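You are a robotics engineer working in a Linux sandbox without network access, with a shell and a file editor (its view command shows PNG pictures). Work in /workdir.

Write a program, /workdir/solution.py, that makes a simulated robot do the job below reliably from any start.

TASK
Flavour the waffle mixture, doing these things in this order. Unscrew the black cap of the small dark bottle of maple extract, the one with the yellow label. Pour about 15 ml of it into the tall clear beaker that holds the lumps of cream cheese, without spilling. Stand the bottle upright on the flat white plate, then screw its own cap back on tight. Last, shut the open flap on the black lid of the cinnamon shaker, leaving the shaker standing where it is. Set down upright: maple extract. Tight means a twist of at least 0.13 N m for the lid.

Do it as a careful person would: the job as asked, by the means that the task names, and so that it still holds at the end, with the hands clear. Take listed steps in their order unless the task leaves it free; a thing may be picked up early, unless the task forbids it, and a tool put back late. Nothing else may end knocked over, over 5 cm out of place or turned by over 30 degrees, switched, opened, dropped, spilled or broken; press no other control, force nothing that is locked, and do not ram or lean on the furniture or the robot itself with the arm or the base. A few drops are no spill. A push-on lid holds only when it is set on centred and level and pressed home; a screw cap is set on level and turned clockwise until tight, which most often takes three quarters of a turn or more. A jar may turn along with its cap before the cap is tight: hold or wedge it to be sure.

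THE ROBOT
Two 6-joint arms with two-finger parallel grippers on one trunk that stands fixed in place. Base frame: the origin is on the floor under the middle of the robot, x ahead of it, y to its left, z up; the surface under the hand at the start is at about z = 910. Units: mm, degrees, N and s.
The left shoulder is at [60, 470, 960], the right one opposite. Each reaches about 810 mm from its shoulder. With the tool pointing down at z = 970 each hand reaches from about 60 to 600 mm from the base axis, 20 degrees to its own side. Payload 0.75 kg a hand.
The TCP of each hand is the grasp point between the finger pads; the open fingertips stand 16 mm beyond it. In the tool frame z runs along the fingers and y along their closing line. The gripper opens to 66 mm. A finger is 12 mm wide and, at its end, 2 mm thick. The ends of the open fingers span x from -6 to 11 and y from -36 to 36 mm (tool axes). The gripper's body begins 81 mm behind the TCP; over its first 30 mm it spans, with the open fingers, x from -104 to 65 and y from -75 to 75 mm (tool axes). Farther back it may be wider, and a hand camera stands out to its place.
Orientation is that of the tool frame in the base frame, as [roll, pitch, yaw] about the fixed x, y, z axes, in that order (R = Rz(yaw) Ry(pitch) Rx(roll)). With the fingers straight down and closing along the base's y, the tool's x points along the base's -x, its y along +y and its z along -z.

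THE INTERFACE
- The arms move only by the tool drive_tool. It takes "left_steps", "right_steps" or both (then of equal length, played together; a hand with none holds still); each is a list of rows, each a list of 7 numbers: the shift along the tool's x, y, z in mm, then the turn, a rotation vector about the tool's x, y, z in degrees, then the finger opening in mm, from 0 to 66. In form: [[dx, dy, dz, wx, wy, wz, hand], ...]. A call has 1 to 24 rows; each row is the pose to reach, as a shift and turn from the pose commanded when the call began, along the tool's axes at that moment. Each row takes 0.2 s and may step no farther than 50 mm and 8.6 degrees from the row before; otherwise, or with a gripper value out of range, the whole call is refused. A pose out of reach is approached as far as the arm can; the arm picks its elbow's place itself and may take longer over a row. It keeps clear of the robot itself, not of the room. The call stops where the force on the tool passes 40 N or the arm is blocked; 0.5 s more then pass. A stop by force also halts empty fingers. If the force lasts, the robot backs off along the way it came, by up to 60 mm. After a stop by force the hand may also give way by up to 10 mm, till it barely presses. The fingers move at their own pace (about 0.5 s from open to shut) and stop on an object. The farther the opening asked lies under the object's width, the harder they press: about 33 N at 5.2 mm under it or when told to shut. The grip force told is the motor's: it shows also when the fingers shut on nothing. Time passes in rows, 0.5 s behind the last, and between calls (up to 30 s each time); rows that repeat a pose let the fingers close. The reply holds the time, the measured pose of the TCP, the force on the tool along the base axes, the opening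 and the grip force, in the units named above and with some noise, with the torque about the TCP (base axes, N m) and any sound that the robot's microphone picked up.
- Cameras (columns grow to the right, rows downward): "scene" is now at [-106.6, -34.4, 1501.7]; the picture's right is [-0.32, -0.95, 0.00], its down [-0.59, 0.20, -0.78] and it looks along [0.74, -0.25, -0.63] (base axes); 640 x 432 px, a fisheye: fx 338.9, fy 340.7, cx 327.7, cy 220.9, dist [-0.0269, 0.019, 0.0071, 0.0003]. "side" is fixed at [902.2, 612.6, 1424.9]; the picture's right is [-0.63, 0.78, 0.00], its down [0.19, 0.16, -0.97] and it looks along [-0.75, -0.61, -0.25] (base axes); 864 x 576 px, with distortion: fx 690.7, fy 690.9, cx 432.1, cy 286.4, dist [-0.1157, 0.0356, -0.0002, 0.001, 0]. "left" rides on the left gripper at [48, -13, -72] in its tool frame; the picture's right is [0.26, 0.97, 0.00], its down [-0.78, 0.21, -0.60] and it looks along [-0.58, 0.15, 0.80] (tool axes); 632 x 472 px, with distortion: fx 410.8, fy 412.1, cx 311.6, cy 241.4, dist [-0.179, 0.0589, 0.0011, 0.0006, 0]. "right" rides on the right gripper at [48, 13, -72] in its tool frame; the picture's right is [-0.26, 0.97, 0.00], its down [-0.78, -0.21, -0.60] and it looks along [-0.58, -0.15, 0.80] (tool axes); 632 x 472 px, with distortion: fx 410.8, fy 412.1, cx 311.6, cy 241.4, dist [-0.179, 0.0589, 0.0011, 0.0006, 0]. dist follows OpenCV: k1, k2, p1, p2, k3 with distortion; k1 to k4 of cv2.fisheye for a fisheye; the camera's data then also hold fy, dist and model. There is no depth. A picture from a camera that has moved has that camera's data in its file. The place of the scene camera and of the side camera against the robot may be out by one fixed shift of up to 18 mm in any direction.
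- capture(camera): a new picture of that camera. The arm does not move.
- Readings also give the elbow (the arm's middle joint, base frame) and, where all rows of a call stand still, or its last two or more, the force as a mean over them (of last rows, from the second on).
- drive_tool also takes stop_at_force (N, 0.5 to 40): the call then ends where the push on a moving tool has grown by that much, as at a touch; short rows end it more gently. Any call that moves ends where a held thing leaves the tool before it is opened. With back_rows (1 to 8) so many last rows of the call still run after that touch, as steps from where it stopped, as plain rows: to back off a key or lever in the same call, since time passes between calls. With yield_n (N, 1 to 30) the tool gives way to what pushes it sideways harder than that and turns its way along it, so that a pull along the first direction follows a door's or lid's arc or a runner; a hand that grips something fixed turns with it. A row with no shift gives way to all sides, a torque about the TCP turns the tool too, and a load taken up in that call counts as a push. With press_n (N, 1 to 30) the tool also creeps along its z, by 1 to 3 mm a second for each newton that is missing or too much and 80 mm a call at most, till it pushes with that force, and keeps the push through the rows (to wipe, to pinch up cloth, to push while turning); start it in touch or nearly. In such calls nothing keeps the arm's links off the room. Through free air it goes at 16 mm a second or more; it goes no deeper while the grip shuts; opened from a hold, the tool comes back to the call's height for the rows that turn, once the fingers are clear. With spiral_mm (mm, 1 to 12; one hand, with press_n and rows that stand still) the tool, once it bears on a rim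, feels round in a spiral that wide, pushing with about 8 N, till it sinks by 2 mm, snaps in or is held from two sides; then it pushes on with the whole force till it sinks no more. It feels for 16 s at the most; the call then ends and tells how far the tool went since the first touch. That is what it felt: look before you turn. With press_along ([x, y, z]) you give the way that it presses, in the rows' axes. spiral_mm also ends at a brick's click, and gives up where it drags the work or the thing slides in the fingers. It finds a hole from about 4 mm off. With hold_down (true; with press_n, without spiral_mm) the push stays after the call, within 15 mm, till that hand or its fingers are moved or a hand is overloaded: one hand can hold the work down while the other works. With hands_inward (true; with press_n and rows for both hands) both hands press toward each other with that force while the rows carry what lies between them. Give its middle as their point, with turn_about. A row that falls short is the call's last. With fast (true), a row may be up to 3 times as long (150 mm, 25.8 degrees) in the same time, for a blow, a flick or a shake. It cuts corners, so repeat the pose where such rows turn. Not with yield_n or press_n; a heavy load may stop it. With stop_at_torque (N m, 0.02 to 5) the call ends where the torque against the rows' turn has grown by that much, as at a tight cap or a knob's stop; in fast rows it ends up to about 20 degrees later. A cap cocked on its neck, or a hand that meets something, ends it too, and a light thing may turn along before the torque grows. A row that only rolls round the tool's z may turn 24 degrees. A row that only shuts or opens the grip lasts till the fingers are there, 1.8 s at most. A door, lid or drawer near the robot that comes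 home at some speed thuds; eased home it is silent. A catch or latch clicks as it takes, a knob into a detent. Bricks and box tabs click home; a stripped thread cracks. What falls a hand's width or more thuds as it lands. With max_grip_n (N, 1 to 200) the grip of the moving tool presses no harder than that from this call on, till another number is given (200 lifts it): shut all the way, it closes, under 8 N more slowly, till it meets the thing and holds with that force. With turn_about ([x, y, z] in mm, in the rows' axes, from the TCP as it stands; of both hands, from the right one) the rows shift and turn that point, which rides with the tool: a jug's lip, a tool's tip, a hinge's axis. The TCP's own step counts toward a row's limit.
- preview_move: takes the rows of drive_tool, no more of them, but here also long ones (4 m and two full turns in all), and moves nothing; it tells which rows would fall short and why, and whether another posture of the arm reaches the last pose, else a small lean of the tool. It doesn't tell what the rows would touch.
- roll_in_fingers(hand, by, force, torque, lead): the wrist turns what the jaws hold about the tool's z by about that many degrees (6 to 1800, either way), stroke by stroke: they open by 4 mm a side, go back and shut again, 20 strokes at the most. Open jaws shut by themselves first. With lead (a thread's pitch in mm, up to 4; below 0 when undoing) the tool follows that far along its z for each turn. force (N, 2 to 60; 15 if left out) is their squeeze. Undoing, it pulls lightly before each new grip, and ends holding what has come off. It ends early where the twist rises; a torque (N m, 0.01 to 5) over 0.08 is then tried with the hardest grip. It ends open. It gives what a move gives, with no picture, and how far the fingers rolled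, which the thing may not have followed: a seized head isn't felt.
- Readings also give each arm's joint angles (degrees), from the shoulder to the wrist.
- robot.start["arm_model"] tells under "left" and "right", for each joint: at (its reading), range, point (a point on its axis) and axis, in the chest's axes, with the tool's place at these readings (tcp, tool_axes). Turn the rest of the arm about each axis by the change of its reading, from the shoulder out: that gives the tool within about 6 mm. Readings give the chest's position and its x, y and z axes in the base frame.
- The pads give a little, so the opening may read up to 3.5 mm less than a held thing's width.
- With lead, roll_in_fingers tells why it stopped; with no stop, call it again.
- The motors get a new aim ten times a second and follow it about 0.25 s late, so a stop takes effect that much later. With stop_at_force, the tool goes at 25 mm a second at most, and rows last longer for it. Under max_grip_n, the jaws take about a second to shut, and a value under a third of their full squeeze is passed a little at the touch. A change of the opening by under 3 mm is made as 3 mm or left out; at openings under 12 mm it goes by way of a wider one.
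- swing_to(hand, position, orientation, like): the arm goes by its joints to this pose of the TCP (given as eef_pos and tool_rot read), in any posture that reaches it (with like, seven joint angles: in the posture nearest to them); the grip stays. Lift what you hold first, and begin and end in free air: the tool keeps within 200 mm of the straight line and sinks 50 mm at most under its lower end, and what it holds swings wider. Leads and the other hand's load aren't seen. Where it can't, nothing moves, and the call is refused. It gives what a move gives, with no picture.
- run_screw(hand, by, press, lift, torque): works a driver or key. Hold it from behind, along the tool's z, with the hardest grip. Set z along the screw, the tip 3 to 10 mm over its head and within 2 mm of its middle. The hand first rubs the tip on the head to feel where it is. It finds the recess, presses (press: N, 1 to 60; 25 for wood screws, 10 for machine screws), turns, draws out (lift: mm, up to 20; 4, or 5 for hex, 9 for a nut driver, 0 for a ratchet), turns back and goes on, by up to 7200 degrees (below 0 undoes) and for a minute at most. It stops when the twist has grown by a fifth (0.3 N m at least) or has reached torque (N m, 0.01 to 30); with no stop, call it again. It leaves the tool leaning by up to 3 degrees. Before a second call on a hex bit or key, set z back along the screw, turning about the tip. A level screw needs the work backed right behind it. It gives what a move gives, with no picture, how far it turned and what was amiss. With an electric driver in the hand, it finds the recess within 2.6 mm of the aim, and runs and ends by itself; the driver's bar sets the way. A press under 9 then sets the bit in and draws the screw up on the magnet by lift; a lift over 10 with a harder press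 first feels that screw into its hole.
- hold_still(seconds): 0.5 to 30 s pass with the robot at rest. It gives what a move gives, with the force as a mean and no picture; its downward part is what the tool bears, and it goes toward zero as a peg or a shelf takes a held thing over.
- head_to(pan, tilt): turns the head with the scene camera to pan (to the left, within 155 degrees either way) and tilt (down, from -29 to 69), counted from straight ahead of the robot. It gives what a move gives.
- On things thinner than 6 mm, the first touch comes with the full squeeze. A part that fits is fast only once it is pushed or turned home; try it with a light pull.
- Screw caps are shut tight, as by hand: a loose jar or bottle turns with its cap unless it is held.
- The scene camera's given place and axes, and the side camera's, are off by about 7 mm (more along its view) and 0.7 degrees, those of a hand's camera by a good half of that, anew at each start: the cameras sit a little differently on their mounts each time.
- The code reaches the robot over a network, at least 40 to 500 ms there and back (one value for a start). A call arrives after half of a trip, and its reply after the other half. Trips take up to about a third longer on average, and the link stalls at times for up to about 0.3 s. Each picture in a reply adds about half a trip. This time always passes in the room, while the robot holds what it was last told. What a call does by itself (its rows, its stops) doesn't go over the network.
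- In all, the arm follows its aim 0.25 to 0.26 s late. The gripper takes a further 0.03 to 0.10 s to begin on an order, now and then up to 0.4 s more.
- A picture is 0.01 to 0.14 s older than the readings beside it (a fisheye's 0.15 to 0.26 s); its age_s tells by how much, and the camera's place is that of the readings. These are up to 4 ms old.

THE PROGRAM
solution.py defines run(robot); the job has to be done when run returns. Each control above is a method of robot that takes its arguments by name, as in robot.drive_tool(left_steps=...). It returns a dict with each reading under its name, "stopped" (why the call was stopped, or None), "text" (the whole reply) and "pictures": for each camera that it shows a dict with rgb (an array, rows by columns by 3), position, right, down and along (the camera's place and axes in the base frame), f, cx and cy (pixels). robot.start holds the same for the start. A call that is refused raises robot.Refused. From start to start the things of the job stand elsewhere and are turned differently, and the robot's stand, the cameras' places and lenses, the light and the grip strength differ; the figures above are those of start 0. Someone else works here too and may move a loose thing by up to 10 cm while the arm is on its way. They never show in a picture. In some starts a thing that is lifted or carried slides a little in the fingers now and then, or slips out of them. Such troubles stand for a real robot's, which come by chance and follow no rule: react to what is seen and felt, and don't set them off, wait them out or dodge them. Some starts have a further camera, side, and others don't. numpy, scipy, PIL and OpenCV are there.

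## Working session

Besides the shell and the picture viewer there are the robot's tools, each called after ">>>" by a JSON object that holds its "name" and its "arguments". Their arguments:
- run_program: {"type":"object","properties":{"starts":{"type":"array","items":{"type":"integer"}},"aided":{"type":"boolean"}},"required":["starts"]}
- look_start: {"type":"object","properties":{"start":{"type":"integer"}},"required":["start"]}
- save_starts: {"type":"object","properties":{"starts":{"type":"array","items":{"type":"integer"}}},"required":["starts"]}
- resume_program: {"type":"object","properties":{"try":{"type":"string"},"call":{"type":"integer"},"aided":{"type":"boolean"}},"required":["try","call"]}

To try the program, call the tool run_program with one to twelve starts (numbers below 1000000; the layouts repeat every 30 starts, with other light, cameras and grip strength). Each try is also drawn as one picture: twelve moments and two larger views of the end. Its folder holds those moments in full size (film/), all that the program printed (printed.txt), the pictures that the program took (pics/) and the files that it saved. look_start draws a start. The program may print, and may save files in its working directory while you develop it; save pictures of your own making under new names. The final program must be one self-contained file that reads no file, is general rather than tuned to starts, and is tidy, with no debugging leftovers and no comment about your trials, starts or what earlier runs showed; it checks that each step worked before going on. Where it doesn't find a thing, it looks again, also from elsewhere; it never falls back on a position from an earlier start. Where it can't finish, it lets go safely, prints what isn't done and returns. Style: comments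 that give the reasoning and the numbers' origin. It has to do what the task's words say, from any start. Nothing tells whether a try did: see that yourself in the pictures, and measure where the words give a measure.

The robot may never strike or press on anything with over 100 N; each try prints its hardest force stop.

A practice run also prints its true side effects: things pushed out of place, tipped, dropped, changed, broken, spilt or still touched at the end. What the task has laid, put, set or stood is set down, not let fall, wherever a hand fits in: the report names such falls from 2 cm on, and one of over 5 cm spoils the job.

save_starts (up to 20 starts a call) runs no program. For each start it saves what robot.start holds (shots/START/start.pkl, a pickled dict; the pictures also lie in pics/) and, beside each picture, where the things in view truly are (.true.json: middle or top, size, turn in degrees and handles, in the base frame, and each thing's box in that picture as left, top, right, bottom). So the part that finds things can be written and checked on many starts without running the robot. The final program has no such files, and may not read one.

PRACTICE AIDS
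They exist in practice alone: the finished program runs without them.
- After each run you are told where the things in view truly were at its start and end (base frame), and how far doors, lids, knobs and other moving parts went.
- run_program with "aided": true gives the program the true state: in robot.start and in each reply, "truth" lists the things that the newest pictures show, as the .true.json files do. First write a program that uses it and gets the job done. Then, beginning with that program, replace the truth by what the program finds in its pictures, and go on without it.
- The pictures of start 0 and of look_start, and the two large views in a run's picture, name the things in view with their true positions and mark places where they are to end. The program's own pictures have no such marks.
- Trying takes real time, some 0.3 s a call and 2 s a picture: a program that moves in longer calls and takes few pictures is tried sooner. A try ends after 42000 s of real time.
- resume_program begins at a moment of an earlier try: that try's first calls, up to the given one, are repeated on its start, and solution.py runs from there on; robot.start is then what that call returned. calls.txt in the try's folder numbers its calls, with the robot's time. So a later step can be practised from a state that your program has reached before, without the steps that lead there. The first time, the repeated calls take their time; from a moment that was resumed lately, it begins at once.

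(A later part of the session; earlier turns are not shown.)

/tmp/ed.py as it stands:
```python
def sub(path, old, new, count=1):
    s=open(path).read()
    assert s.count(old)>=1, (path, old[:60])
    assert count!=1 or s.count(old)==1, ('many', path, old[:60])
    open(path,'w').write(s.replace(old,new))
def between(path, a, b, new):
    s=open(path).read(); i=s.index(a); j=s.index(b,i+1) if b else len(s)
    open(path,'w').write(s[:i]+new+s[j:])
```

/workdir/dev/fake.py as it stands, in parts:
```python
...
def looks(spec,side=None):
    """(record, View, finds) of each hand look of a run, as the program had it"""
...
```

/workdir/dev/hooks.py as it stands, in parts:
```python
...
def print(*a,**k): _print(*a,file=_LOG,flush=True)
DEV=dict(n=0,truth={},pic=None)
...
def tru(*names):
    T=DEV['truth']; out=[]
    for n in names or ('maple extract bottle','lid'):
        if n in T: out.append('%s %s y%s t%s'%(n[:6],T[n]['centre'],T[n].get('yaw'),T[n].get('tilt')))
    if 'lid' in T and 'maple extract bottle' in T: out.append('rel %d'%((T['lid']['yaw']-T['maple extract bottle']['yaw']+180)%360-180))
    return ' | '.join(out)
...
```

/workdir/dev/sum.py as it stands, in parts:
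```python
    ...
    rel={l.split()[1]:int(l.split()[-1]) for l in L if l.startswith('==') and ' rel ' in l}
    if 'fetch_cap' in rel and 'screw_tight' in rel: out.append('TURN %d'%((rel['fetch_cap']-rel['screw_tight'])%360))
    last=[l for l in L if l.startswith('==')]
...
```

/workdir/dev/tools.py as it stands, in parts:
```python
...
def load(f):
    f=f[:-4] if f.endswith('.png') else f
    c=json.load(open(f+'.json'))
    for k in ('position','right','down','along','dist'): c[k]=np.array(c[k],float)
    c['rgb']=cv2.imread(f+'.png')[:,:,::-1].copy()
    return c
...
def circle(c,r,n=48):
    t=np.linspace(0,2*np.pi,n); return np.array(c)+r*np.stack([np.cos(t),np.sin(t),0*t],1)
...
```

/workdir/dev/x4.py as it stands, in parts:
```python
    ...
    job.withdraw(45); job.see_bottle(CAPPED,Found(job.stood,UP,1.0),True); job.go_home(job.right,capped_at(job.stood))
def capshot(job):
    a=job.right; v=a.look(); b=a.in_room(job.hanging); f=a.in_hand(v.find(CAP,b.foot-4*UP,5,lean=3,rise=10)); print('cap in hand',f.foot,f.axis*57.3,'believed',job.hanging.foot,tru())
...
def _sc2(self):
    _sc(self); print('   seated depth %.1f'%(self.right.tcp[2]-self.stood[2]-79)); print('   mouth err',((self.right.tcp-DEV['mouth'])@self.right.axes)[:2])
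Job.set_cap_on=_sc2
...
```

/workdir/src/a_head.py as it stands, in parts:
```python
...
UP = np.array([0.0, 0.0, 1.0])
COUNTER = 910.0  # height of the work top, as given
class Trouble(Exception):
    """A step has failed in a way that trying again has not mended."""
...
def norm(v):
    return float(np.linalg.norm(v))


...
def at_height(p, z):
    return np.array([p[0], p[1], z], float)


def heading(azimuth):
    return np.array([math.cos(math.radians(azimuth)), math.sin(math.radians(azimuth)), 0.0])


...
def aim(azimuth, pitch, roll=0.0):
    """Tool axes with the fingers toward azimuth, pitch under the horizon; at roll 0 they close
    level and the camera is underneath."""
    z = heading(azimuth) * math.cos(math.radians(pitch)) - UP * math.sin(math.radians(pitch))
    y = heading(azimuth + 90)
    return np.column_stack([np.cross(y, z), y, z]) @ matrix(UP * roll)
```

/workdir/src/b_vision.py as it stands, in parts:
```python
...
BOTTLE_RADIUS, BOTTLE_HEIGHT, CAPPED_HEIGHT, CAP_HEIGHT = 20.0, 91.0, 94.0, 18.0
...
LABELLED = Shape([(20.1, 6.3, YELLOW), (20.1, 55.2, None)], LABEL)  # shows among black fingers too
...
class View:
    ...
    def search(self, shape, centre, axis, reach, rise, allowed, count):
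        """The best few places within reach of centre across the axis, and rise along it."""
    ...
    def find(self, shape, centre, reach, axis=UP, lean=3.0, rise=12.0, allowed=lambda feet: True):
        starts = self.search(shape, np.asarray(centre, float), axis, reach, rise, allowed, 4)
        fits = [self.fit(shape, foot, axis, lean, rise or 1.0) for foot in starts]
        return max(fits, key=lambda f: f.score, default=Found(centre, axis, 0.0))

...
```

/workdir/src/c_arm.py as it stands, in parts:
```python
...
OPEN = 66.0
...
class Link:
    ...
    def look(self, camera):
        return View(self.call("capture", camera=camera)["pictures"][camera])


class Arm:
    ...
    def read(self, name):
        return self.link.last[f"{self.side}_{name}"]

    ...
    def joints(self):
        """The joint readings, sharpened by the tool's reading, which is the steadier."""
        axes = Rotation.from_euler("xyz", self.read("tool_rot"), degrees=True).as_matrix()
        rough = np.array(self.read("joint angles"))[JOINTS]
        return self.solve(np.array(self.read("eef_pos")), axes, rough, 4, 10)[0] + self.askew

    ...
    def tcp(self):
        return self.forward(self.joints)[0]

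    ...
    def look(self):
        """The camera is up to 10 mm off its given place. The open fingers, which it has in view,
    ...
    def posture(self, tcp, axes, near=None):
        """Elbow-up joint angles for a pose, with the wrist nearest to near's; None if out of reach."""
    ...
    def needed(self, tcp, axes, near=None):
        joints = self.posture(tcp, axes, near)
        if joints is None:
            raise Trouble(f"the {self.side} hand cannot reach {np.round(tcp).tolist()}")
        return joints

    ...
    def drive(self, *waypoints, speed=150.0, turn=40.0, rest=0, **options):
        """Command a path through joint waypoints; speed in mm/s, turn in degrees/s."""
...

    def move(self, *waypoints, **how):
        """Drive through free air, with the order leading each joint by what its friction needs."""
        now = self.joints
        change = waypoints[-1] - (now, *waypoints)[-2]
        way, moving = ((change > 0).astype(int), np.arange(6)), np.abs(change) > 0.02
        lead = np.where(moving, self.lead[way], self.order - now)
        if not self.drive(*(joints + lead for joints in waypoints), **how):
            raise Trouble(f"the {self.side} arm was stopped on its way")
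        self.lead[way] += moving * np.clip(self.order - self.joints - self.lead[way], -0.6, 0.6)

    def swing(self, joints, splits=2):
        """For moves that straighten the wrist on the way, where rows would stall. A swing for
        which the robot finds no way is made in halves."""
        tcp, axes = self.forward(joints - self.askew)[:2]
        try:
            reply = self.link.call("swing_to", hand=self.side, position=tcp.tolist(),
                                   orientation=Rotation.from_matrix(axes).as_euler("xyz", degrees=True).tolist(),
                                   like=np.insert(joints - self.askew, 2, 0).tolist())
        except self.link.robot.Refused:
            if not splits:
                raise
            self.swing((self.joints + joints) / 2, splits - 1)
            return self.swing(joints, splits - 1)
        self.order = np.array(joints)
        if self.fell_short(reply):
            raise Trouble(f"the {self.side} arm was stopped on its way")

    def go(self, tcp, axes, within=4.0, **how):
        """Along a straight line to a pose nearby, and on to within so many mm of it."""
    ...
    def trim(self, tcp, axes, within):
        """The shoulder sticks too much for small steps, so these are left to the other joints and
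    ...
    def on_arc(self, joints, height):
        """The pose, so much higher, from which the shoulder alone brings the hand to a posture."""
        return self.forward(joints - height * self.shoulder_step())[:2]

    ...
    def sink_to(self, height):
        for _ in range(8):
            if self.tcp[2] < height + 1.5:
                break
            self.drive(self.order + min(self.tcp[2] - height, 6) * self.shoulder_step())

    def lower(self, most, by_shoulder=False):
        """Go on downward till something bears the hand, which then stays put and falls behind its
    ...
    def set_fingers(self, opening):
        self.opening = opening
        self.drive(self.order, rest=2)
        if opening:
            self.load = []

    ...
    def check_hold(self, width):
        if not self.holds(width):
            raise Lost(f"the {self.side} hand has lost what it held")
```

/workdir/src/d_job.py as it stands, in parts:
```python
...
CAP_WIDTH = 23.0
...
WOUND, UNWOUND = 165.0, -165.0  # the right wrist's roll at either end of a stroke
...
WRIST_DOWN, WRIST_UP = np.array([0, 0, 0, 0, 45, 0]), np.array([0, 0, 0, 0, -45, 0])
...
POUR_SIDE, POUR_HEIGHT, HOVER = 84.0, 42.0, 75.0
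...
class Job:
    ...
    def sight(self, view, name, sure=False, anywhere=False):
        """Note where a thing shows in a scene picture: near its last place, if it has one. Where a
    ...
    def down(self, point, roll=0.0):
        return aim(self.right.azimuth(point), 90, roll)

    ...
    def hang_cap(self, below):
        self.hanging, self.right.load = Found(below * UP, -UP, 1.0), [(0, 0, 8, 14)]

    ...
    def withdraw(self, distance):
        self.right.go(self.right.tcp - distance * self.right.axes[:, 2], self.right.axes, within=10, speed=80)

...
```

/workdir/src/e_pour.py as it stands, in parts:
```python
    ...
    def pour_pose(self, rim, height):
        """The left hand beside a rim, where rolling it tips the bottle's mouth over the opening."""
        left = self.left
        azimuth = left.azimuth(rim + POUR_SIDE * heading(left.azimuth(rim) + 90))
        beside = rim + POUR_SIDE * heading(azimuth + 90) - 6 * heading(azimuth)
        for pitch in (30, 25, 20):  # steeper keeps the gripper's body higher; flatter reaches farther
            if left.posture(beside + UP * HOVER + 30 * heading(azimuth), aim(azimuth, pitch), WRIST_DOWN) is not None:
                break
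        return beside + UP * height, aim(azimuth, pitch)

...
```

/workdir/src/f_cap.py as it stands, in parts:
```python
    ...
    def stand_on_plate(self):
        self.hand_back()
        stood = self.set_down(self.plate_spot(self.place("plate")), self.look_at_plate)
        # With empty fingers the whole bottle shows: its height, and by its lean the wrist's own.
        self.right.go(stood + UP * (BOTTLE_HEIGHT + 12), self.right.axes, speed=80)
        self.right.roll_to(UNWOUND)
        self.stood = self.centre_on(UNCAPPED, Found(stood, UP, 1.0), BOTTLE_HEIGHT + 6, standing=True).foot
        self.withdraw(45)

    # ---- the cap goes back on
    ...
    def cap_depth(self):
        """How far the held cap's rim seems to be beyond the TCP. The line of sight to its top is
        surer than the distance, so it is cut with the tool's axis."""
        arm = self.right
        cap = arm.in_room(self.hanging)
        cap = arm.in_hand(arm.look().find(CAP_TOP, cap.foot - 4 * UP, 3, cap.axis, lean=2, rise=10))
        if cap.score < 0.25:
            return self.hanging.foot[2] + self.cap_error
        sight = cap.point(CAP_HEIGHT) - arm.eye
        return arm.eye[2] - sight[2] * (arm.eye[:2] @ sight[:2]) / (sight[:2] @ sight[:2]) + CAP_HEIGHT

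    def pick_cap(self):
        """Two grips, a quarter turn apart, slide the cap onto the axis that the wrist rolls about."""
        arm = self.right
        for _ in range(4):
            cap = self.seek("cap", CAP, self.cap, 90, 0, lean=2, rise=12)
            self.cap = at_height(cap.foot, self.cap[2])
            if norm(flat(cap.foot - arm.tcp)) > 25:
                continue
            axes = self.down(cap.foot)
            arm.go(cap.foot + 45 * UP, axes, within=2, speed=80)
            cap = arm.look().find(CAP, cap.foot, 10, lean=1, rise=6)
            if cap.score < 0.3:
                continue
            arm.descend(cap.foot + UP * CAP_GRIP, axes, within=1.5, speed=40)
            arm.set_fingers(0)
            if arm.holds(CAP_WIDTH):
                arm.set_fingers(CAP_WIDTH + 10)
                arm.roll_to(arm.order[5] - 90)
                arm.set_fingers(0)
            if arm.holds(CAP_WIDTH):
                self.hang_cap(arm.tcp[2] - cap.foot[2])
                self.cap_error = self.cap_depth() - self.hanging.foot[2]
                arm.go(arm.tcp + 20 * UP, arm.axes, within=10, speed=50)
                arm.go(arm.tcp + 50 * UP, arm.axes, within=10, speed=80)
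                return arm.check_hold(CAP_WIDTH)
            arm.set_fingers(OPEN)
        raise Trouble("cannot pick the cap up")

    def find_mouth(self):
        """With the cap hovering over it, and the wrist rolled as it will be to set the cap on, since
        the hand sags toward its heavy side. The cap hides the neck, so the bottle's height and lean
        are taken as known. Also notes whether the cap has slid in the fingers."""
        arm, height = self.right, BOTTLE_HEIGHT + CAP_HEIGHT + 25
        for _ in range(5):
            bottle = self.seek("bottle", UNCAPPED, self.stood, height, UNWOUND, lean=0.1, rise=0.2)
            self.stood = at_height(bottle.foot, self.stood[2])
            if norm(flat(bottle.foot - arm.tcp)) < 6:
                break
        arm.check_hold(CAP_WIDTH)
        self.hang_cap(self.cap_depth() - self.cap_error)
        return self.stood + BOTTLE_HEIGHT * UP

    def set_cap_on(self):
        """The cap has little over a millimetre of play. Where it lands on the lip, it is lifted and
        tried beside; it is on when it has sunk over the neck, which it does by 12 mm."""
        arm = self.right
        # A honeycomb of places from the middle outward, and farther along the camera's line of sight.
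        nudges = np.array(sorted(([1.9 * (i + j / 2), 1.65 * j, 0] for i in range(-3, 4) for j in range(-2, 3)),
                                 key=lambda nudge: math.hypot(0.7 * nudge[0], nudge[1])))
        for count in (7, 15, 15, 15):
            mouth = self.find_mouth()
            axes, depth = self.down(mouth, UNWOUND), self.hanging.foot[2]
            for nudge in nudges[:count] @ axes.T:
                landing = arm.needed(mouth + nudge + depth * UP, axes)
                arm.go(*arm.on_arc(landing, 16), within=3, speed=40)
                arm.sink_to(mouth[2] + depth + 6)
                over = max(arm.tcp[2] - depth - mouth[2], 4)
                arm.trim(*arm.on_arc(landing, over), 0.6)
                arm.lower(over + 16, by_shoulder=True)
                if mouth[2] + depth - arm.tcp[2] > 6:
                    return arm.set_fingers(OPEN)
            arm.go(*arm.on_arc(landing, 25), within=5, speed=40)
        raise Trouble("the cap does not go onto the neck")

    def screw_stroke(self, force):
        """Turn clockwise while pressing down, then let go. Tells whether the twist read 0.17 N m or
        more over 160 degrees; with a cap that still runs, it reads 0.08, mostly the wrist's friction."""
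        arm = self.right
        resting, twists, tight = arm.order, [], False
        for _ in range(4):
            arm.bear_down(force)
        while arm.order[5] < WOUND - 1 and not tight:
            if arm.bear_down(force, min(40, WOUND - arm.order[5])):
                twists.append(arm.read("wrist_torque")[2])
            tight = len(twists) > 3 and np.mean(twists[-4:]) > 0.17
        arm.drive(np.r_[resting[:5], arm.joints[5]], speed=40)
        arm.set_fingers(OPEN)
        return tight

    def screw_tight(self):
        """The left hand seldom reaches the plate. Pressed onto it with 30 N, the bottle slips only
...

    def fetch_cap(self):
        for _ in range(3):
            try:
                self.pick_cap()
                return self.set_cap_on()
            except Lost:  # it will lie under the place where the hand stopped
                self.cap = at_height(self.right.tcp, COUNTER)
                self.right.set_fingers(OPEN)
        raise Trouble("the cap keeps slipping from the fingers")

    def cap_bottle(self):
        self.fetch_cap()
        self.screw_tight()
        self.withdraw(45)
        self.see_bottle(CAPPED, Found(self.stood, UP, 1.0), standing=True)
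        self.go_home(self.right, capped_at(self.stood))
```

```bash
cd /workdir; for s in 49 61 62; do echo $s; awk '/== stand_on_plate/,/== fetch_cap/' runs/058_start$s/log.txt | grep -v fingers | cut -c1-150 ; done; grep -h "mouth err" runs/0[45]*/log.txt | tr -d '[]' | awk '{printf "(%s,%s) ",$3,$4}'
```

```text
49
== stand_on_plate call 207 t 294.2 real 286 maple  [484.0, -251.0, 962.0] y107.0 t0 | lid [469.0, -451.0, 919.0] y-42.0 t0 | rel -149
   find (209, 'right') CAP 0.80 [ 469.2 -444.8  910.4] d [7.9 4.5 0.4] lean [ 0.2 -0.1]
   find (211, 'right') CAP 0.71 [ 469.  -445.   911.1] d [-0.2 -0.2  0.7] lean [0.1 0. ]
   hang_cap 15.2
   find (218, 'right') CAP_TOP 0.75 [ 467.5 -447.8  912.2] d [-0.1 -4.   5.1] lean [ 0.2 -0.3]
   seen_depth 20.0
   find (222, 'right') UNCAPPED 0.31 [ 486.3 -244.9  916.2] d [ 0.5 -0.   0. ] lean [-0. -0.]
   find (223, 'right') CAP_TOP 0.52 [ 490.2 -245.4 1033.7] d [4.  0.2 4. ] lean [0.3 0.4]
   seen_depth 21.2
   hang_cap 16.5
   mouth moved [0.5 0.1 0. ]
   lower 238 True [ 485.4 -245.  1028.6] by [ 2.   0.4 -4. ] 
   lower 249 True [ 484.2 -246.  1029. ] by [ 0.4  0.7 -4.9] 
   lower 263 True [ 487.1 -244.9 1029.6] by [ 1.9  0.6 -5.2] 
   lower 279 True [ 484.5 -247.7 1029.5] by [ 0.5  0.8 -5.2] 
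   lower 293 True [ 484.5 -243.7 1031.3] by [ 2.   0.5 -5. ] 
   lower 306 True [ 486.7 -246.3 1028. ] by [ 1.   0.4 -1.9] 
   lower 319 True [ 486.  -243.5 1027.3] by [ 1.1  0.2 -1.2] 
   find (322, 'right') UNCAPPED 0.29 [ 486.8 -244.1  916.2] d [0.5 0.7 0. ] lean [-0.  0.]
   find (323, 'right') CAP_TOP 0.54 [ 492.  -244.3 1035.1] d [4.7 0.3 4.5] lean [-0.6 -0.1]
   seen_depth 23.3
   hang_cap 18.5
   mouth moved [ 0.6 -0.6  0. ]
   lower 340 True [ 486.9 -243.7 1030.1] by [ 1.9  0.5 -3.9] 
   lower 353 True [ 484.5 -244.7 1031.9] by [ 2.8  2.  -5.5] 
   lower 367 True [ 488.5 -243.9 1029.6] by [ 0.7  0.3 -3.4] 
   lower 382 True [ 485.3 -246.6 1030.1] by [ 0.8  0.6 -3.9] 
   lower 397 True [ 485.  -243.2 1030.1] by [ 0.4 -0.1 -4. ] 
   lower 409 True [ 488.  -246.1 1030.3] by [ 2.2  1.5 -2.9] 
   lower 424 True [ 486.2 -243.2 1032.6] by [ 2.2  0.4 -5.4] 
   lower 436 True [ 484.4 -246.4 1028.4] by [ 1.3  1.1 -1.2] 
   lower 450 True [ 483.2 -243.5 1033.5] by [ 2.   0.6 -6.2] 
   lower 464 True [ 489.4 -245.3 1029. ] by [ 0.5  0.2 -1.7] 
   lower 480 True [ 488.6 -241.9 1032.8] by [ 0.6  1.1 -5.4] 
   lower 501 True [ 482.8 -245.  1030.3] by [  3.5   2.2 -14.6] 
   seated depth 17.4
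   mouth err [-0.4 -1.1]
== fetch_cap call 502 t 564.8 real 555 maple  [487.0, -249.0, 962.0] y106.0 t0 | lid [487.0, -249.0, 1005.0] y67.0 t0 | rel -39
61
== stand_on_plate call 224 t 307.7 real 629 maple  [444.0, -390.0, 962.0] y166.0 t0 | lid [424.0, -579.0, 919.0] y33.0 t0 | rel -133
   find (227, 'right') CAP 0.80 [ 428.1 -586.6  909.5] d [ 5.6 -1.3 -0.5] lean [ 0.  -0.3]
   find (230, 'right') CAP 0.76 [ 427.3 -586.4  910.4] d [-0.7  0.2  0.9] lean [-0.  -0.1]
   hang_cap 15.4
   find (237, 'right') CAP_TOP 0.55 [ 426.2 -585.7  908.7] d [0.1 0.1 2.3] lean [ 0.2 -0. ]
   seen_depth 16.9
   find (241, 'right') UNCAPPED 0.33 [ 452.4 -397.6  916.7] d [ 0.1 -0.2  0. ] lean [-0.  0.]
   find (242, 'right') CAP_TOP 0.33 [ 456.2 -396.6 1035.2] d [ 4.  -0.4  6.9] lean [ 0.2 -0.2]
   seen_depth 18.0
   hang_cap 16.4
   mouth moved [0.1 0.2 0. ]
   lower 254 True [ 451.8 -397.9 1027.4] by [ 1.5  0.4 -4.2] 
   lower 265 True [ 449.5 -397.2 1028.3] by [ 2.1  1.3 -5.1] 
   lower 282 True [ 453.4 -398.1 1029.4] by [ 3.6  2.1 -6.2] 
   lower 293 True [ 449.9 -399.  1029.8] by [ 0.6  0.3 -6.5] 
   lower 305 True [ 450.9 -395.7 1028.7] by [ 2.5  0.1 -5.7] 
   lower 315 True [ 451.7 -399.8 1030.7] by [ 1.6  0.3 -7.5] 
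   lower 333 True [ 451.7 -395.6 1031.2] by [ 3.6  0.7 -8.2] 
   find (336, 'right') UNCAPPED 0.32 [ 452.7 -396.8  916.7] d [0.3 0.7 0. ] lean [-0.  0.]
   find (337, 'right') CAP_TOP 0.33 [ 456.3 -397.5 1037.5] d [ 4.  -0.5  7.9] lean [-0.1  0. ]
   seen_depth 18.0
   hang_cap 16.5
   mouth moved [ 0.2 -0.8  0. ]
   lower 350 True [ 451.9 -396.4 1028.6] by [ 2.8  0.4 -5.2] 
   lower 364 True [ 449.9 -396.8 1029.7] by [ 1.8  1.4 -6.2] 
   lower 375 True [ 453.2 -397.4 1028. ] by [-2.1 -0.1 -1.7] 
   lower 391 True [ 449.8 -399.8 1030.8] by [ 2.7  0.8 -7.2] 
   lower 402 True [ 450.7 -395.3 1030. ] by [ 1.8 -0.2 -6.7] 
   lower 416 True [ 452.4 -399.  1027. ] by [ 3.3  0.6 -3.7] 
   lower 432 True [ 452.9 -395.  1029.3] by [  1.6  -0.3 -17.2] 
   seated depth 15.3
   mouth err [ 2.2 -1.4]
== fetch_cap call 433 t 500.5 real 272 maple  [444.0, -389.0, 962.0] y167.0 t0 | lid [444.0, -389.0, 1005.0] y123.0 t0 | rel -44
62
== stand_on_plate call 217 t 308.9 real 243 maple  [336.0, -313.0, 962.0] y60.0 t0 | lid [406.0, -637.0, 919.0] y-103.0 t0 | rel -163
   find (220, 'right') CAP 0.81 [ 406.6 -644.5  909.8] d [ 9.8 -4.1 -0.2] lean [ 0.1 -0.1]
   find (223, 'right') CAP 0.77 [ 406.9 -644.2  910.4] d [0.3 0.3 0.6] lean [-0.   0.1]
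   hang_cap 17.4
   find (231, 'right') CAP_TOP 0.70 [ 404.5 -641.   905.9] d [ 0.8  0.8 -0.5] lean [1.1 0.3]
   seen_depth 19.9
   find (235, 'right') UNCAPPED 0.34 [ 344.9 -319.7  917. ] d [ 0.7 -0.1  0. ] lean [-0. -0.]
   find (236, 'right') CAP_TOP 0.36 [ 345.6 -320.8 1035.2] d [4.3 0.1 6.1] lean [0.5 0.2]
   seen_depth 21.8
   hang_cap 19.4
   mouth moved [0.7 0.3 0. ]
   lower 245 True [ 343.7 -319.9 1033.7] by [ 1.3  0.5 -7.8] 
   lower 260 True [ 340.9 -322.3 1033.5] by [ 2.   1.3 -7.8] 
   lower 274 True [ 345.7 -320.2 1033.2] by [ 2.6  1.2 -7.7] 
   lower 284 True [ 343.1 -322.3 1034.7] by [ 1.   0.5 -9.5] 
   lower 296 True [ 342.7 -319.  1033.2] by [ 0.9  2.4 -7.4] 
   lower 309 True [ 345.4 -321.4 1030.6] by [ 0.1 -0.5 -5.2] 
   lower 325 True [ 344.  -317.8 1031.7] by [ 2.  -0.7 -6.4] 
   find (328, 'right') UNCAPPED 0.34 [ 344.8 -318.8  917. ] d [-0.1  0.9  0. ] lean [-0. -0.]
   find (329, 'right') CAP_TOP 0.37 [ 348.9 -321.2 1039. ] d [4.8 0.2 8.8] lean [-0.2 -0. ]
   seen_depth 21.8
   hang_cap 19.4
   mouth moved [ 0.1 -0.9  0. ]
   lower 341 True [ 343.5 -319.4 1030.2] by [ 0.3  0.9 -4.7] 
   lower 359 True [ 341.1 -320.  1033.8] by [  3.7   1.2 -19.4] 
   seated depth 18.7
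   mouth err [-0.4  0.1]
== fetch_cap call 360 t 451.6 real 254 maple  [334.0, -313.0, 962.0] y57.0 t0 | lid [334.0, -313.0, 1005.0] y29.0 t0 | rel -28
(0.,-1.7) (2.8,-0.8) (1.3,-2.) (2.9,0.5) (-1.5,-1.) (1.3,-0.5) (-0.7,-0.4) (-0.1,-1.3) (1.7,0.4) (2.3,-0.8) (2.2,-1.) (1.4,-1.7) (2.3,-0.3) (0.8,-0.2) (2.3,-0.6) (0.2,-0.2) (-0.,-0.6) (4.6,0.1) (2.1,-1.3) (0.8,-0.8) (1.2,-0.6) (0.3,-1.5) (3.,-1.1) (1.7,-1.1) (0.1,0.4) (1.7,-1.1) (1.2,-1.) (2.3,-0.9) (0.4,-2.) (-0.5,0.4) (0.6,0.) (5.6,-1.) (2.7,-1.7) (-0.4,-1.1) (2.2,-1.4) (-0.4,0.1) (0.7,-1.7) (1.6,-1.3) (0.2,-1.4) (1.4,-0.1) (0.9,0.6) 
```

```bash
cd /workdir; cat > dev/t29.py <<'EOF'
import pickle,glob,numpy as np
np.set_printoptions(precision=0,suppress=True)
for r in sorted(glob.glob('runs/04[679]_*')+glob.glob('runs/058_*')):
    try: C,F=pickle.load(open(r+'/log.pkl','rb'))
    except Exception: continue
    out=[]
    for s in ('left','right'):
        q=np.array([c[2][s+'_joint angles'] for c in C]); f=np.array([c[2][s+'_force'] for c in C]); n=np.linalg.norm(f[:,:2],axis=1)
        i=np.argmin(q[:,3]); j=np.argmax(n)
        out.append('%s min elbow %.0f (call %d pitch %.0f) max side F %.0f at elbow %.0f call %d'%(s,q[i,3],C[i][0],q[i,1]+q[i,3]+q[i,5]-90,n[j],q[j,3],C[j][0]))
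    print(r[5:],' | '.join(out))
EOF
python3 dev/t29.py; grep -h "CAP_TOP" runs/04[67]_*/log.txt runs/058_*/log.txt | awk '{print $5}' | sort | tr '\n' ' '
```

```text
046_start0 left min elbow 90 (call 191 pitch 89) max side F 14 at elbow 127 call 153 | right min elbow 47 (call 156 pitch 88) max side F 24 at elbow 63 call 14
046_start12 left min elbow 90 (call 149 pitch 89) max side F 14 at elbow 150 call 131 | right min elbow 46 (call 109 pitch 87) max side F 22 at elbow 64 call 110
046_start16 left min elbow 90 (call 158 pitch 89) max side F 14 at elbow 128 call 56 | right min elbow 46 (call 118 pitch 90) max side F 25 at elbow 46 call 118
046_start19 left min elbow 90 (call 156 pitch 89) max side F 14 at elbow 128 call 67 | right min elbow 44 (call 114 pitch 91) max side F 26 at elbow 55 call 14
046_start46 left min elbow 90 (call 157 pitch 89) max side F 14 at elbow 127 call 63 | right min elbow 45 (call 110 pitch 90) max side F 31 at elbow 59 call 19
046_start7 left min elbow 90 (call 162 pitch 89) max side F 14 at elbow 151 call 93 | right min elbow 47 (call 78 pitch 89) max side F 22 at elbow 64 call 79
046_start8 left min elbow 90 (call 152 pitch 89) max side F 12 at elbow 151 call 136 | right min elbow 48 (call 118 pitch 87) max side F 23 at elbow 83 call 18
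047_start30 left min elbow 91 (call 66 pitch 90) max side F 13 at elbow 126 call 71 | right min elbow 56 (call 107 pitch 88) max side F 23 at elbow 63 call 81
047_start31 left min elbow 50 (call 116 pitch 25) max side F 31 at elbow 61 call 118 | right min elbow 37 (call 5 pitch 82) max side F 33 at elbow 41 call 8
047_start32 left min elbow 83 (call 107 pitch 31) max side F 18 at elbow 92 call 109 | right min elbow 47 (call 158 pitch 93) max side F 23 at elbow 53 call 77
047_start33 left min elbow 83 (call 154 pitch 30) max side F 18 at elbow 90 call 113 | right min elbow 42 (call 158 pitch 91) max side F 24 at elbow 62 call 162
047_start34 left min elbow 68 (call 94 pitch 30) max side F 22 at elbow 76 call 97 | right min elbow 42 (call 146 pitch 90) max side F 22 at elbow 62 call 150
047_start35 left min elbow 81 (call 122 pitch 31) max side F 18 at elbow 90 call 78 | right min elbow 42 (call 128 pitch 89) max side F 23 at elbow 61 call 129
047_start36 left min elbow 90 (call 146 pitch 89) max side F 15 at elbow 106 call 115 | right min elbow 44 (call 120 pitch 87) max side F 24 at elbow 44 call 120
047_start37 left min elbow 76 (call 75 pitch 30) max side F 21 at elbow 85 call 79 | right min elbow 47 (call 122 pitch 88) max side F 22 at elbow 47 call 122
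047_start38 left min elbow 76 (call 122 pitch 30) max side F 18 at elbow 78 call 124 | right min elbow 44 (call 171 pitch 90) max side F 24 at elbow 62 call 172
047_start39 left min elbow 59 (call 148 pitch 30) max side F 23 at elbow 63 call 123 | right min elbow 36 (call 200 pitch 93) max side F 26 at elbow 58 call 201
047_start40 left min elbow 91 (call 1 pitch 90) max side F 1 at elbow 91 call 1 | right min elbow 73 (call 5 pitch 88) max side F 18 at elbow 73 call 5
047_start41 left min elbow 55 (call 158 pitch 32) max side F 25 at elbow 55 call 156 | right min elbow 43 (call 164 pitch 89) max side F 26 at elbow 63 call 14
049_start34 left min elbow 90 (call 22 pitch 90) max side F 11 at elbow 130 call 28 | right min elbow 51 (call 48 pitch 89) max side F 21 at elbow 51 call 48
049_start40 left min elbow 90 (call 60 pitch 91) max side F 12 at elbow 130 call 66 | right min elbow 50 (call 86 pitch 89) max side F 21 at elbow 67 call 75
049_start42 left min elbow 91 (call 1 pitch 90) max side F 14 at elbow 128 call 67 | right min elbow 47 (call 84 pitch 87) max side F 22 at elbow 65 call 73
049_start43 left min elbow 91 (call 1 pitch 90) max side F 12 at elbow 128 call 26 | right min elbow 47 (call 55 pitch 92) max side F 21 at elbow 47 call 55
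049_start44 left min elbow 91 (call 26 pitch 90) max side F 12 at elbow 130 call 32 | right min elbow 52 (call 53 pitch 87) max side F 23 at elbow 67 call 41
049_start45 left min elbow 91 (call 5 pitch 90) max side F 14 at elbow 127 call 58 | right min elbow 47 (call 5 pitch 81) max side F 25 at elbow 53 call 14
058_start47 left min elbow 70 (call 76 pitch 31) max side F 21 at elbow 77 call 78 | right min elbow 41 (call 114 pitch 91) max side F 23 at elbow 61 call 115
058_start48 left min elbow 77 (call 113 pitch 31) max side F 19 at elbow 77 call 111 | right min elbow 46 (call 119 pitch 89) max side F 21 at elbow 66 call 40
058_start49 left min elbow 78 (call 580 pitch 56) max side F 18 at elbow 89 call 119 | right min elbow 39 (call 147 pitch 91) max side F 31 at elbow 54 call 19
058_start61 left min elbow 52 (call 130 pitch 21) max side F 32 at elbow 57 call 132 | right min elbow 41 (call 24 pitch 80) max side F 33 at elbow 46 call 20
058_start62 left min elbow 87 (call 162 pitch 30) max side F 16 at elbow 115 call 164 | right min elbow 42 (call 168 pitch 91) max side F 25 at elbow 60 call 169
058_start68 left min elbow 76 (call 136 pitch 29) max side F 20 at elbow 78 call 138 | right min elbow 41 (call 182 pitch 89) max side F 24 at elbow 72 call 204
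058_start69 left min elbow 55 (call 116 pitch 30) max side F 24 at elbow 69 call 118 | right min elbow 41 (call 168 pitch 91) max side F 27 at elbow 41 call 168
058_start70 left min elbow 55 (call 158 pitch 29) max side F 23 at elbow 55 call 156 | right min elbow 46 (call 162 pitch 91) max side F 23 at elbow 63 call 163
058_start72 left min elbow 30 (call 166 pitch 30) max side F 32 at elbow 34 call 169 | right min elbow 51 (call 137 pitch 86) max side F 21 at elbow 51 call 137
058_start75 left min elbow 50 (call 111 pitch 30) max side F 29 at elbow 51 call 110 | right min elbow 42 (call 162 pitch 91) max side F 25 at elbow 52 call 24
058_start76 left min elbow 90 (call 193 pitch 89) max side F 15 at elbow 116 call 161 | right min elbow 40 (call 166 pitch 90) max side F 27 at elbow 64 call 8
058_start90 left min elbow 90 (call 226 pitch 89) max side F 16 at elbow 105 call 169 | right min elbow 44 (call 174 pitch 90) max side F 25 at elbow 66 call 8
0.18 0.19 0.19 0.19 0.20 0.20 0.27 0.29 0.31 0.31 0.32 0.33 0.33 0.34 0.35 0.35 0.36 0.36 0.36 0.37 0.39 0.40 0.44 0.47 0.48 0.48 0.52 0.52 0.54 0.55 0.58 0.62 0.64 0.64 0.64 0.65 0.66 0.66 0.66 0.68 0.68 0.68 0.68 0.69 0.69 0.69 0.70 0.70 0.70 0.70 0.70 0.70 0.71 0.72 0.72 0.72 0.73 0.73 0.74 0.74 0.75 
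```

```bash
cd /workdir; cat > dev/t30.py <<'EOF'
import pickle,glob,re,numpy as np,math
import cv2
np.set_printoptions(precision=1,suppress=True)
num=lambda s:np.array([float(x) for x in re.findall(r'-?[\d.]+',s)])
ok=[];bad=[]
for r in sorted(glob.glob('runs/04[3-7]_*')+glob.glob('runs/058_*')):
    try: C,F=pickle.load(open(r+'/log.pkl','rb')); L=open(r+'/log.txt').read().split('\n')
    except Exception: continue
    C={c[0]:c[2] for c in C}; mouth=None; last=None; lands=[]
    for l in L:
        if "UNCAPPED" in l and 'find' in l: last=num(re.search(r'\[(.*?)\]',l)[1])
        if 'mouth moved' in l: mouth=last
        if mouth is not None and l.startswith('   lower'):
            n=int(l.split()[1]); a,b=[num(x) for x in re.findall(r'\[(.*?)\]',l)]; end=a+b
            off=end-np.array(C[n]['right_eef_pos']); k=n; P=[]
            while k in C:
                p=np.array(C[k]['right_eef_pos'])+off; P.append(p)
                if np.linalg.norm(p-a)<0.25 or n-k>25: break
                k-=1
            lands.append((mouth,np.array(P[::-1])))
        if 'mouth err' in l:
            for i,(m,P) in enumerate(lands):
                good=i==len(lands)-1; z=P[-1,2]+(10 if good else 0.5)
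                o=np.argsort(P[:,2]); p=np.array([np.interp(z,P[o,2],P[o,j]) for j in (0,1)])
                az=math.atan2(m[1]+470,m[0]-60); d=p-m[:2]; d=np.array([d@[math.cos(az),math.sin(az)],d@[-math.sin(az),math.cos(az)]])
                (ok if good else bad).append(np.r_[d,i])
            print(r[5:],len(lands),ok[-1][:2]); break
ok=np.array(ok);bad=np.array(bad); print(ok.mean(0),ok.std(0)); print('first ok',ok[ok[:,2]==0].mean(0),(ok[:,2]==0).sum(),'first bad',bad[bad[:,2]==0].mean(0),bad[bad[:,2]==0].std(0),(bad[:,2]==0).sum())
im=np.full((600,600,3),255,np.uint8)
for k in range(-6,7): cv2.line(im,(300+50*k,0),(300+50*k,600),(220,220,220) if k else (0,0,0)); cv2.line(im,(0,300+50*k),(600,300+50*k),(220,220,220) if k else (0,0,0))
for A,c in ((bad,(0,0,255)),(ok,(0,160,0))):
    for x,y,i in A: cv2.circle(im,(int(300+50*x),int(300-50*y)),6,c,-1 if i==0 else 1)
cv2.imwrite('m1.png',im)
EOF
python3 dev/t30.py | tail -45 | tr '\n' ';'
```

```text
043_start0 2 [-0.3  1.6];043_start1 1 [ 0.7 -0.9];043_start13 2 [-3.4  1.6];043_start14 1 [-0.3  0.4];043_start15 2 [-2.1  0.7];043_start17 2 [-1.6  0.4];043_start18 2 [-0.5 -0.3];043_start19 1 [0.6 0.3];043_start2 2 [1.1 0.2];043_start3 2 [-0.6  0.5];043_start8 1 [0.6 0.2];046_start0 1 [-0.4  0.8];046_start12 1 [-0.1  0.4];046_start16 1 [-0.7  0. ];046_start19 2 [-1.7 -0.1];046_start46 3 [ 2.1 -0.6];046_start7 9 [0.4 1.3];046_start8 2 [-1.2  0.4];047_start31 1 [-0.7  0.3];047_start32 2 [-1.6  1.3];047_start33 1 [0.6 0.4];047_start34 2 [-0.7  0.9];047_start35 1 [-1.1 -0.3];047_start36 9 [-0.8  0.7];047_start37 1 [-0.7  0.5];047_start38 4 [-1.1 -0. ];047_start39 2 [-1.5  0.6];047_start41 5 [-1.3  0.2];058_start47 3 [ 2.6 -0.5];058_start48 2 [-0.   0.6];058_start49 19 [-2.  1.];058_start61 14 [0.6 0.1];058_start62 9 [-1.2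  0.8];058_start68 2 [-1.2  0.9];058_start69 2 [-0.4  0.7];058_start70 1 [-1.2  0.2];058_start75 2 [-1.3 -0.1];058_start90 2 [-1.2  0. ];[-0.6  0.4  2.2] [1.1 0.5 3.8];first ok [-0.2  0.2  0. ] 12 first bad [0.3 0.1 0. ] [1.3 0.7 0. ] 26;
```

View /workdir/m1.png

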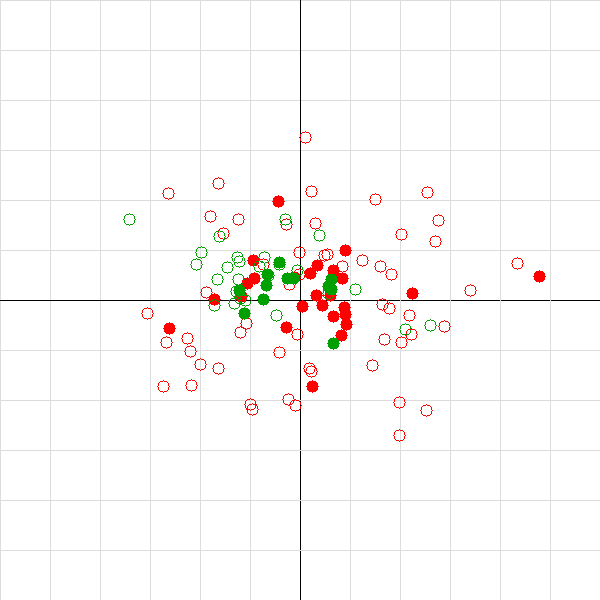

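```bash
cd /workdir; cp -r src src_bak_0100; cat > /tmp/e1.py <<'EOF'
exec(open('/tmp/ed.py').read())
sub('src/f_cap.py','''        if cap.score < 0.25:''','''        if cap.score < 0.3:''')
sub('src/f_cap.py','''        self.hang_cap(self.cap_depth() - self.cap_error)
        return self.stood + BOTTLE_HEIGHT * UP
''','''        self.hang_cap(max(self.cap_depth() - self.cap_error, self.hanging.foot[2] - 1))  # it only slides out
        return self.stood + BOTTLE_HEIGHT * UP

    def bottle_came_along(self):
        """Whether the bottle hangs from the lifted cap, which then has gone on unnoticed."""
        view = self.right.look()
        lifted = view.find(LABELLED, self.stood + 25 * UP, 6, lean=2, rise=10)
        standing = view.find(LABELLED, self.stood, 6, lean=1, rise=1)
        return lifted.foot[2] > self.stood[2] + 12 and lifted.score > max(standing.score, 0.3)
''')
between('src/f_cap.py','    def set_cap_on(self):','    def screw_stroke','''    def set_cap_on(self):
        """The cap has little over a millimetre of play. Where it lands on the lip, it is lifted and
        tried beside; it is on when it has sunk over the neck, which it does by 11 mm."""
        arm = self.right
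        # A honeycomb of places from the middle outward, and farther along the camera's line of sight.
        # The hand drifts outward by 1.2 mm as it comes down.
        nudges = sorted(([1.9 * (i + j / 2), 1.65 * j, 0] for i in range(-3, 4) for j in range(-2, 3)),
                        key=lambda nudge: math.hypot(0.7 * nudge[0], nudge[1])) - np.array([1.2, 0, 0])
        for count in (7, 15, 15, 15):
            mouth = self.find_mouth()
            axes = self.down(mouth, UNWOUND)
            touches = [mouth[2] + self.hanging.foot[2]]  # the TCP's height at the lip: as seen, then as felt
            for nudge in nudges[:count] @ axes.T:
                lip = np.median(touches[-3:])
                landing = arm.needed(at_height(mouth + nudge, lip), axes)
                arm.go(*arm.on_arc(landing, 16), within=3, speed=40)
                arm.sink_to(lip + 6)
                over = max(arm.tcp[2] - lip, 4)
                arm.trim(*arm.on_arc(landing, over), 0.6)
                arm.lower(over + 16, by_shoulder=True)
                if arm.tcp[2] < lip - 6:
                    return arm.set_fingers(OPEN)
                touches.append(arm.tcp[2])
            arm.go(*arm.on_arc(landing, 25), within=5, speed=40)
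            if self.bottle_came_along():
                arm.lower(45, by_shoulder=True)
                return arm.set_fingers(OPEN)
        raise Trouble("the cap does not go onto the neck")

''')
sub('src/f_cap.py','''            arm.set_fingers(0)
            proofs =''','''            arm.set_fingers(0)
            arm.check_hold(CAP_WIDTH)  # the bare neck is 17 mm wide
            proofs =''')
between('src/f_cap.py','    def fetch_cap(self):','        self.withdraw(45)\n        self.see_bottle','''    def cap_bottle(self):
        for _ in range(3):
            try:
                self.pick_cap()
                self.set_cap_on()
                self.screw_tight()
                break
            except Lost:  # it will lie under the place where the hand stopped
                self.cap = at_height(self.right.tcp, COUNTER)
                self.right.set_fingers(OPEN)
        else:
            raise Trouble("the cap keeps slipping from the fingers")
''')
between('src/c_arm.py','    def move(self','    def swing(','''    def move(self, *waypoints, stops=3, **how):
        """Drive through free air, with the order leading each joint by what its friction needs.
        With the arm stretched, that friction alone can read as 40 N; then the move is taken up again."""
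        now = self.joints
        change = waypoints[-1] - (now, *waypoints)[-2]
        way, moving = ((change > 0).astype(int), np.arange(6)), np.abs(change) > 0.02
        lead = np.where(moving, self.lead[way], self.order - now)
        if self.drive(*(joints + lead for joints in waypoints), **how):
            self.lead[way] += moving * np.clip(self.order - self.joints - self.lead[way], -0.6, 0.6)
        elif stops and self.order[2] < 65:
            detours = [norm(self.order - a) + norm(self.order - b) - norm(a - b)
                       for a, b in zip((now, *waypoints), waypoints)]
            self.move(*waypoints[np.argmin(detours):], stops=stops - 1, speed=40)
        else:
            raise Trouble(f"the {self.side} arm was stopped on its way")

''')
sub('src/e_pour.py','''            if left.posture(beside + UP * HOVER + 30 * heading(azimuth), aim(azimuth, pitch), WRIST_DOWN) is not None:
                break
''','''            joints = left.posture(beside + UP * HOVER + 30 * heading(azimuth), aim(azimuth, pitch), WRIST_DOWN)
            if joints is not None and joints[2] > 45:
                break
''')
sub('dev/x4.py','''print('   mouth err',''','''self.link.look('scene'); print('== set_cap_on',DEV['n'],tru()); print('   mouth err',''')
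sub('dev/x4.py','''def capshot''','''def fetch_cap(job): job.pick_cap(); job.set_cap_on()
def capshot''')
sub('dev/sum.py',"""    if 'fetch_cap' in rel and 'screw_tight' in rel: out.append('TURN %d'%((rel['fetch_cap']-rel['screw_tight'])%360))""","""    if 'set_cap_on' in rel and 'cap_bottle' in rel: out.append('TURN %d'%((rel['set_cap_on']-rel['cap_bottle'])%360))""")
EOF
python3 /tmp/e1.py; tail -22 src/f_cap.py; cat dev/fake.py | head -70
```

```text
            arm.set_fingers(0)
            arm.check_hold(CAP_WIDTH)  # the bare neck is 17 mm wide
            proofs = proofs + 1 if self.screw_stroke(force) and force == PRESS else 0
            if proofs == 2:
                return
        raise Trouble("the cap does not tighten")

    def cap_bottle(self):
        for _ in range(3):
            try:
                self.pick_cap()
                self.set_cap_on()
                self.screw_tight()
                break
            except Lost:  # it will lie under the place where the hand stopped
                self.cap = at_height(self.right.tcp, COUNTER)
                self.right.set_fingers(OPEN)
        else:
            raise Trouble("the cap keeps slipping from the fingers")
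        self.withdraw(45)
        self.see_bottle(CAPPED, Found(self.stood, UP, 1.0), standing=True)
        self.go_home(self.right, capped_at(self.stood))
import sys,pickle; sys.path.insert(0,'/workdir/dev')
from tools import *
import glob as _g
def source(): return ''.join(open(f).read() for f in sorted(_g.glob('/workdir/src/[a-z]_*.py')))
exec(source())
np.set_printoptions(precision=1,suppress=True,linewidth=200)
class Fake:
    def __init__(s,n): s.start=pickle.load(open(f'/workdir/shots/{n}/start.pkl','rb'))
def shots(run,side):
    """(call number, View, tcp, axes, gap) of each hand picture that a find used"""
    run=_g.glob(f'/workdir/runs/{run}*')[0]; C,F=pickle.load(open(run+'/log.pkl','rb'))
    for f in pics(run,side):
        c=load(f); p0,R0=handpose(c,side)
        def pose(r): return np.array(r[side+'_eef_pos']),Rotation.from_euler('xyz',r[side+'_tool_rot'],degrees=True).as_matrix(),r[side+'_finger_gap']
        ns=sorted({x[0][0] for x in F if x[0][1]==side})
        cand=[(n,pose([r for m,_,r in C if m<n][-1])) for n in ns if any(m<n for m,_,_ in C)]
        n,(p,R,g)=min(cand,key=lambda x:norm(x[1][0]-p0)+100*norm(x[1][1]-R0))
        if norm(p-p0)<5: yield n,View(c),p,R,g,f

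def looks(spec,side=None):
    """(record, View, finds) of each hand look of a run, as the program had it"""
    a=spec.split('s'); run=_g.glob(f'/workdir/runs/{int(a[0]):03d}_start'+(a[1] if len(a)>1 else '*'))[0]
    C,F=pickle.load(open(run+'/log.pkl','rb')); L=pickle.load(open(run+'/looks.pkl','rb'))
    for sd in [side] if side else ['right','left']:
        fs=pics(run,sd); k=0
        for l in [l for l in L if l['side']==sd]:
            while norm(np.array(json.load(open(fs[k][:-4]+'.json'))['position'])-l['pos'])>.11: k+=1
            v=View(load(fs[k])); k+=1; v.eye,v.axes=l['eye'],l['vaxes']; v.hide_fingers(l['tcp'],l['axes'],l['gap'])
            yield l,v,[f for f in F if f[0][0]==l['n']]
```

```bash
cd /workdir; sed -i 's/self.stood + 25 \* UP, 6, lean=2, rise=10/self.stood + 30 * UP, 6, lean=2, rise=14/' src/f_cap.py; cat > dev/t31.py <<'EOF'
from fake import *
for spec in ['58s76','58s49','58s61','58s62','58s70','58s47','58s90']:
    for l,v,fs in looks(spec,'right'):
        if fs and fs[0][1]=='UNCAPPED' and 19<l['gap']<24 and l['tcp'][2]<1070:
            stood=fs[0][2]
            a=v.find(LABELLED,stood+30*UP,6,lean=2,rise=14); b=v.find(LABELLED,stood,6,lean=1,rise=1)
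            print(spec,l['n'],'lifted %.2f dz %.0f'%(a.score,a.foot[2]-stood[2]),'standing %.2f dz %.0f'%(b.score,b.foot[2]-stood[2]))
EOF
cd dev; python3 t31.py
```

```text
58s76 242 lifted 0.38 dz 13 standing 0.36 dz 0
58s76 371 lifted 0.48 dz 33 standing 0.33 dz 0
58s49 222 lifted 0.32 dz 8 standing 0.34 dz 0
58s49 322 lifted 0.31 dz 9 standing 0.31 dz 0
58s61 241 lifted 0.33 dz 8 standing 0.32 dz 0
58s61 336 lifted 0.32 dz 9 standing 0.31 dz 0
58s62 235 lifted 0.31 dz 11 standing 0.32 dz 0
58s62 328 lifted 0.32 dz 9 standing 0.33 dz 0
58s70 225 lifted 0.51 dz 10 standing 0.51 dz 0
58s47 186 lifted 0.41 dz 5 standing 0.42 dz 0
58s90 256 lifted 0.37 dz 8 standing 0.38 dz -0
```

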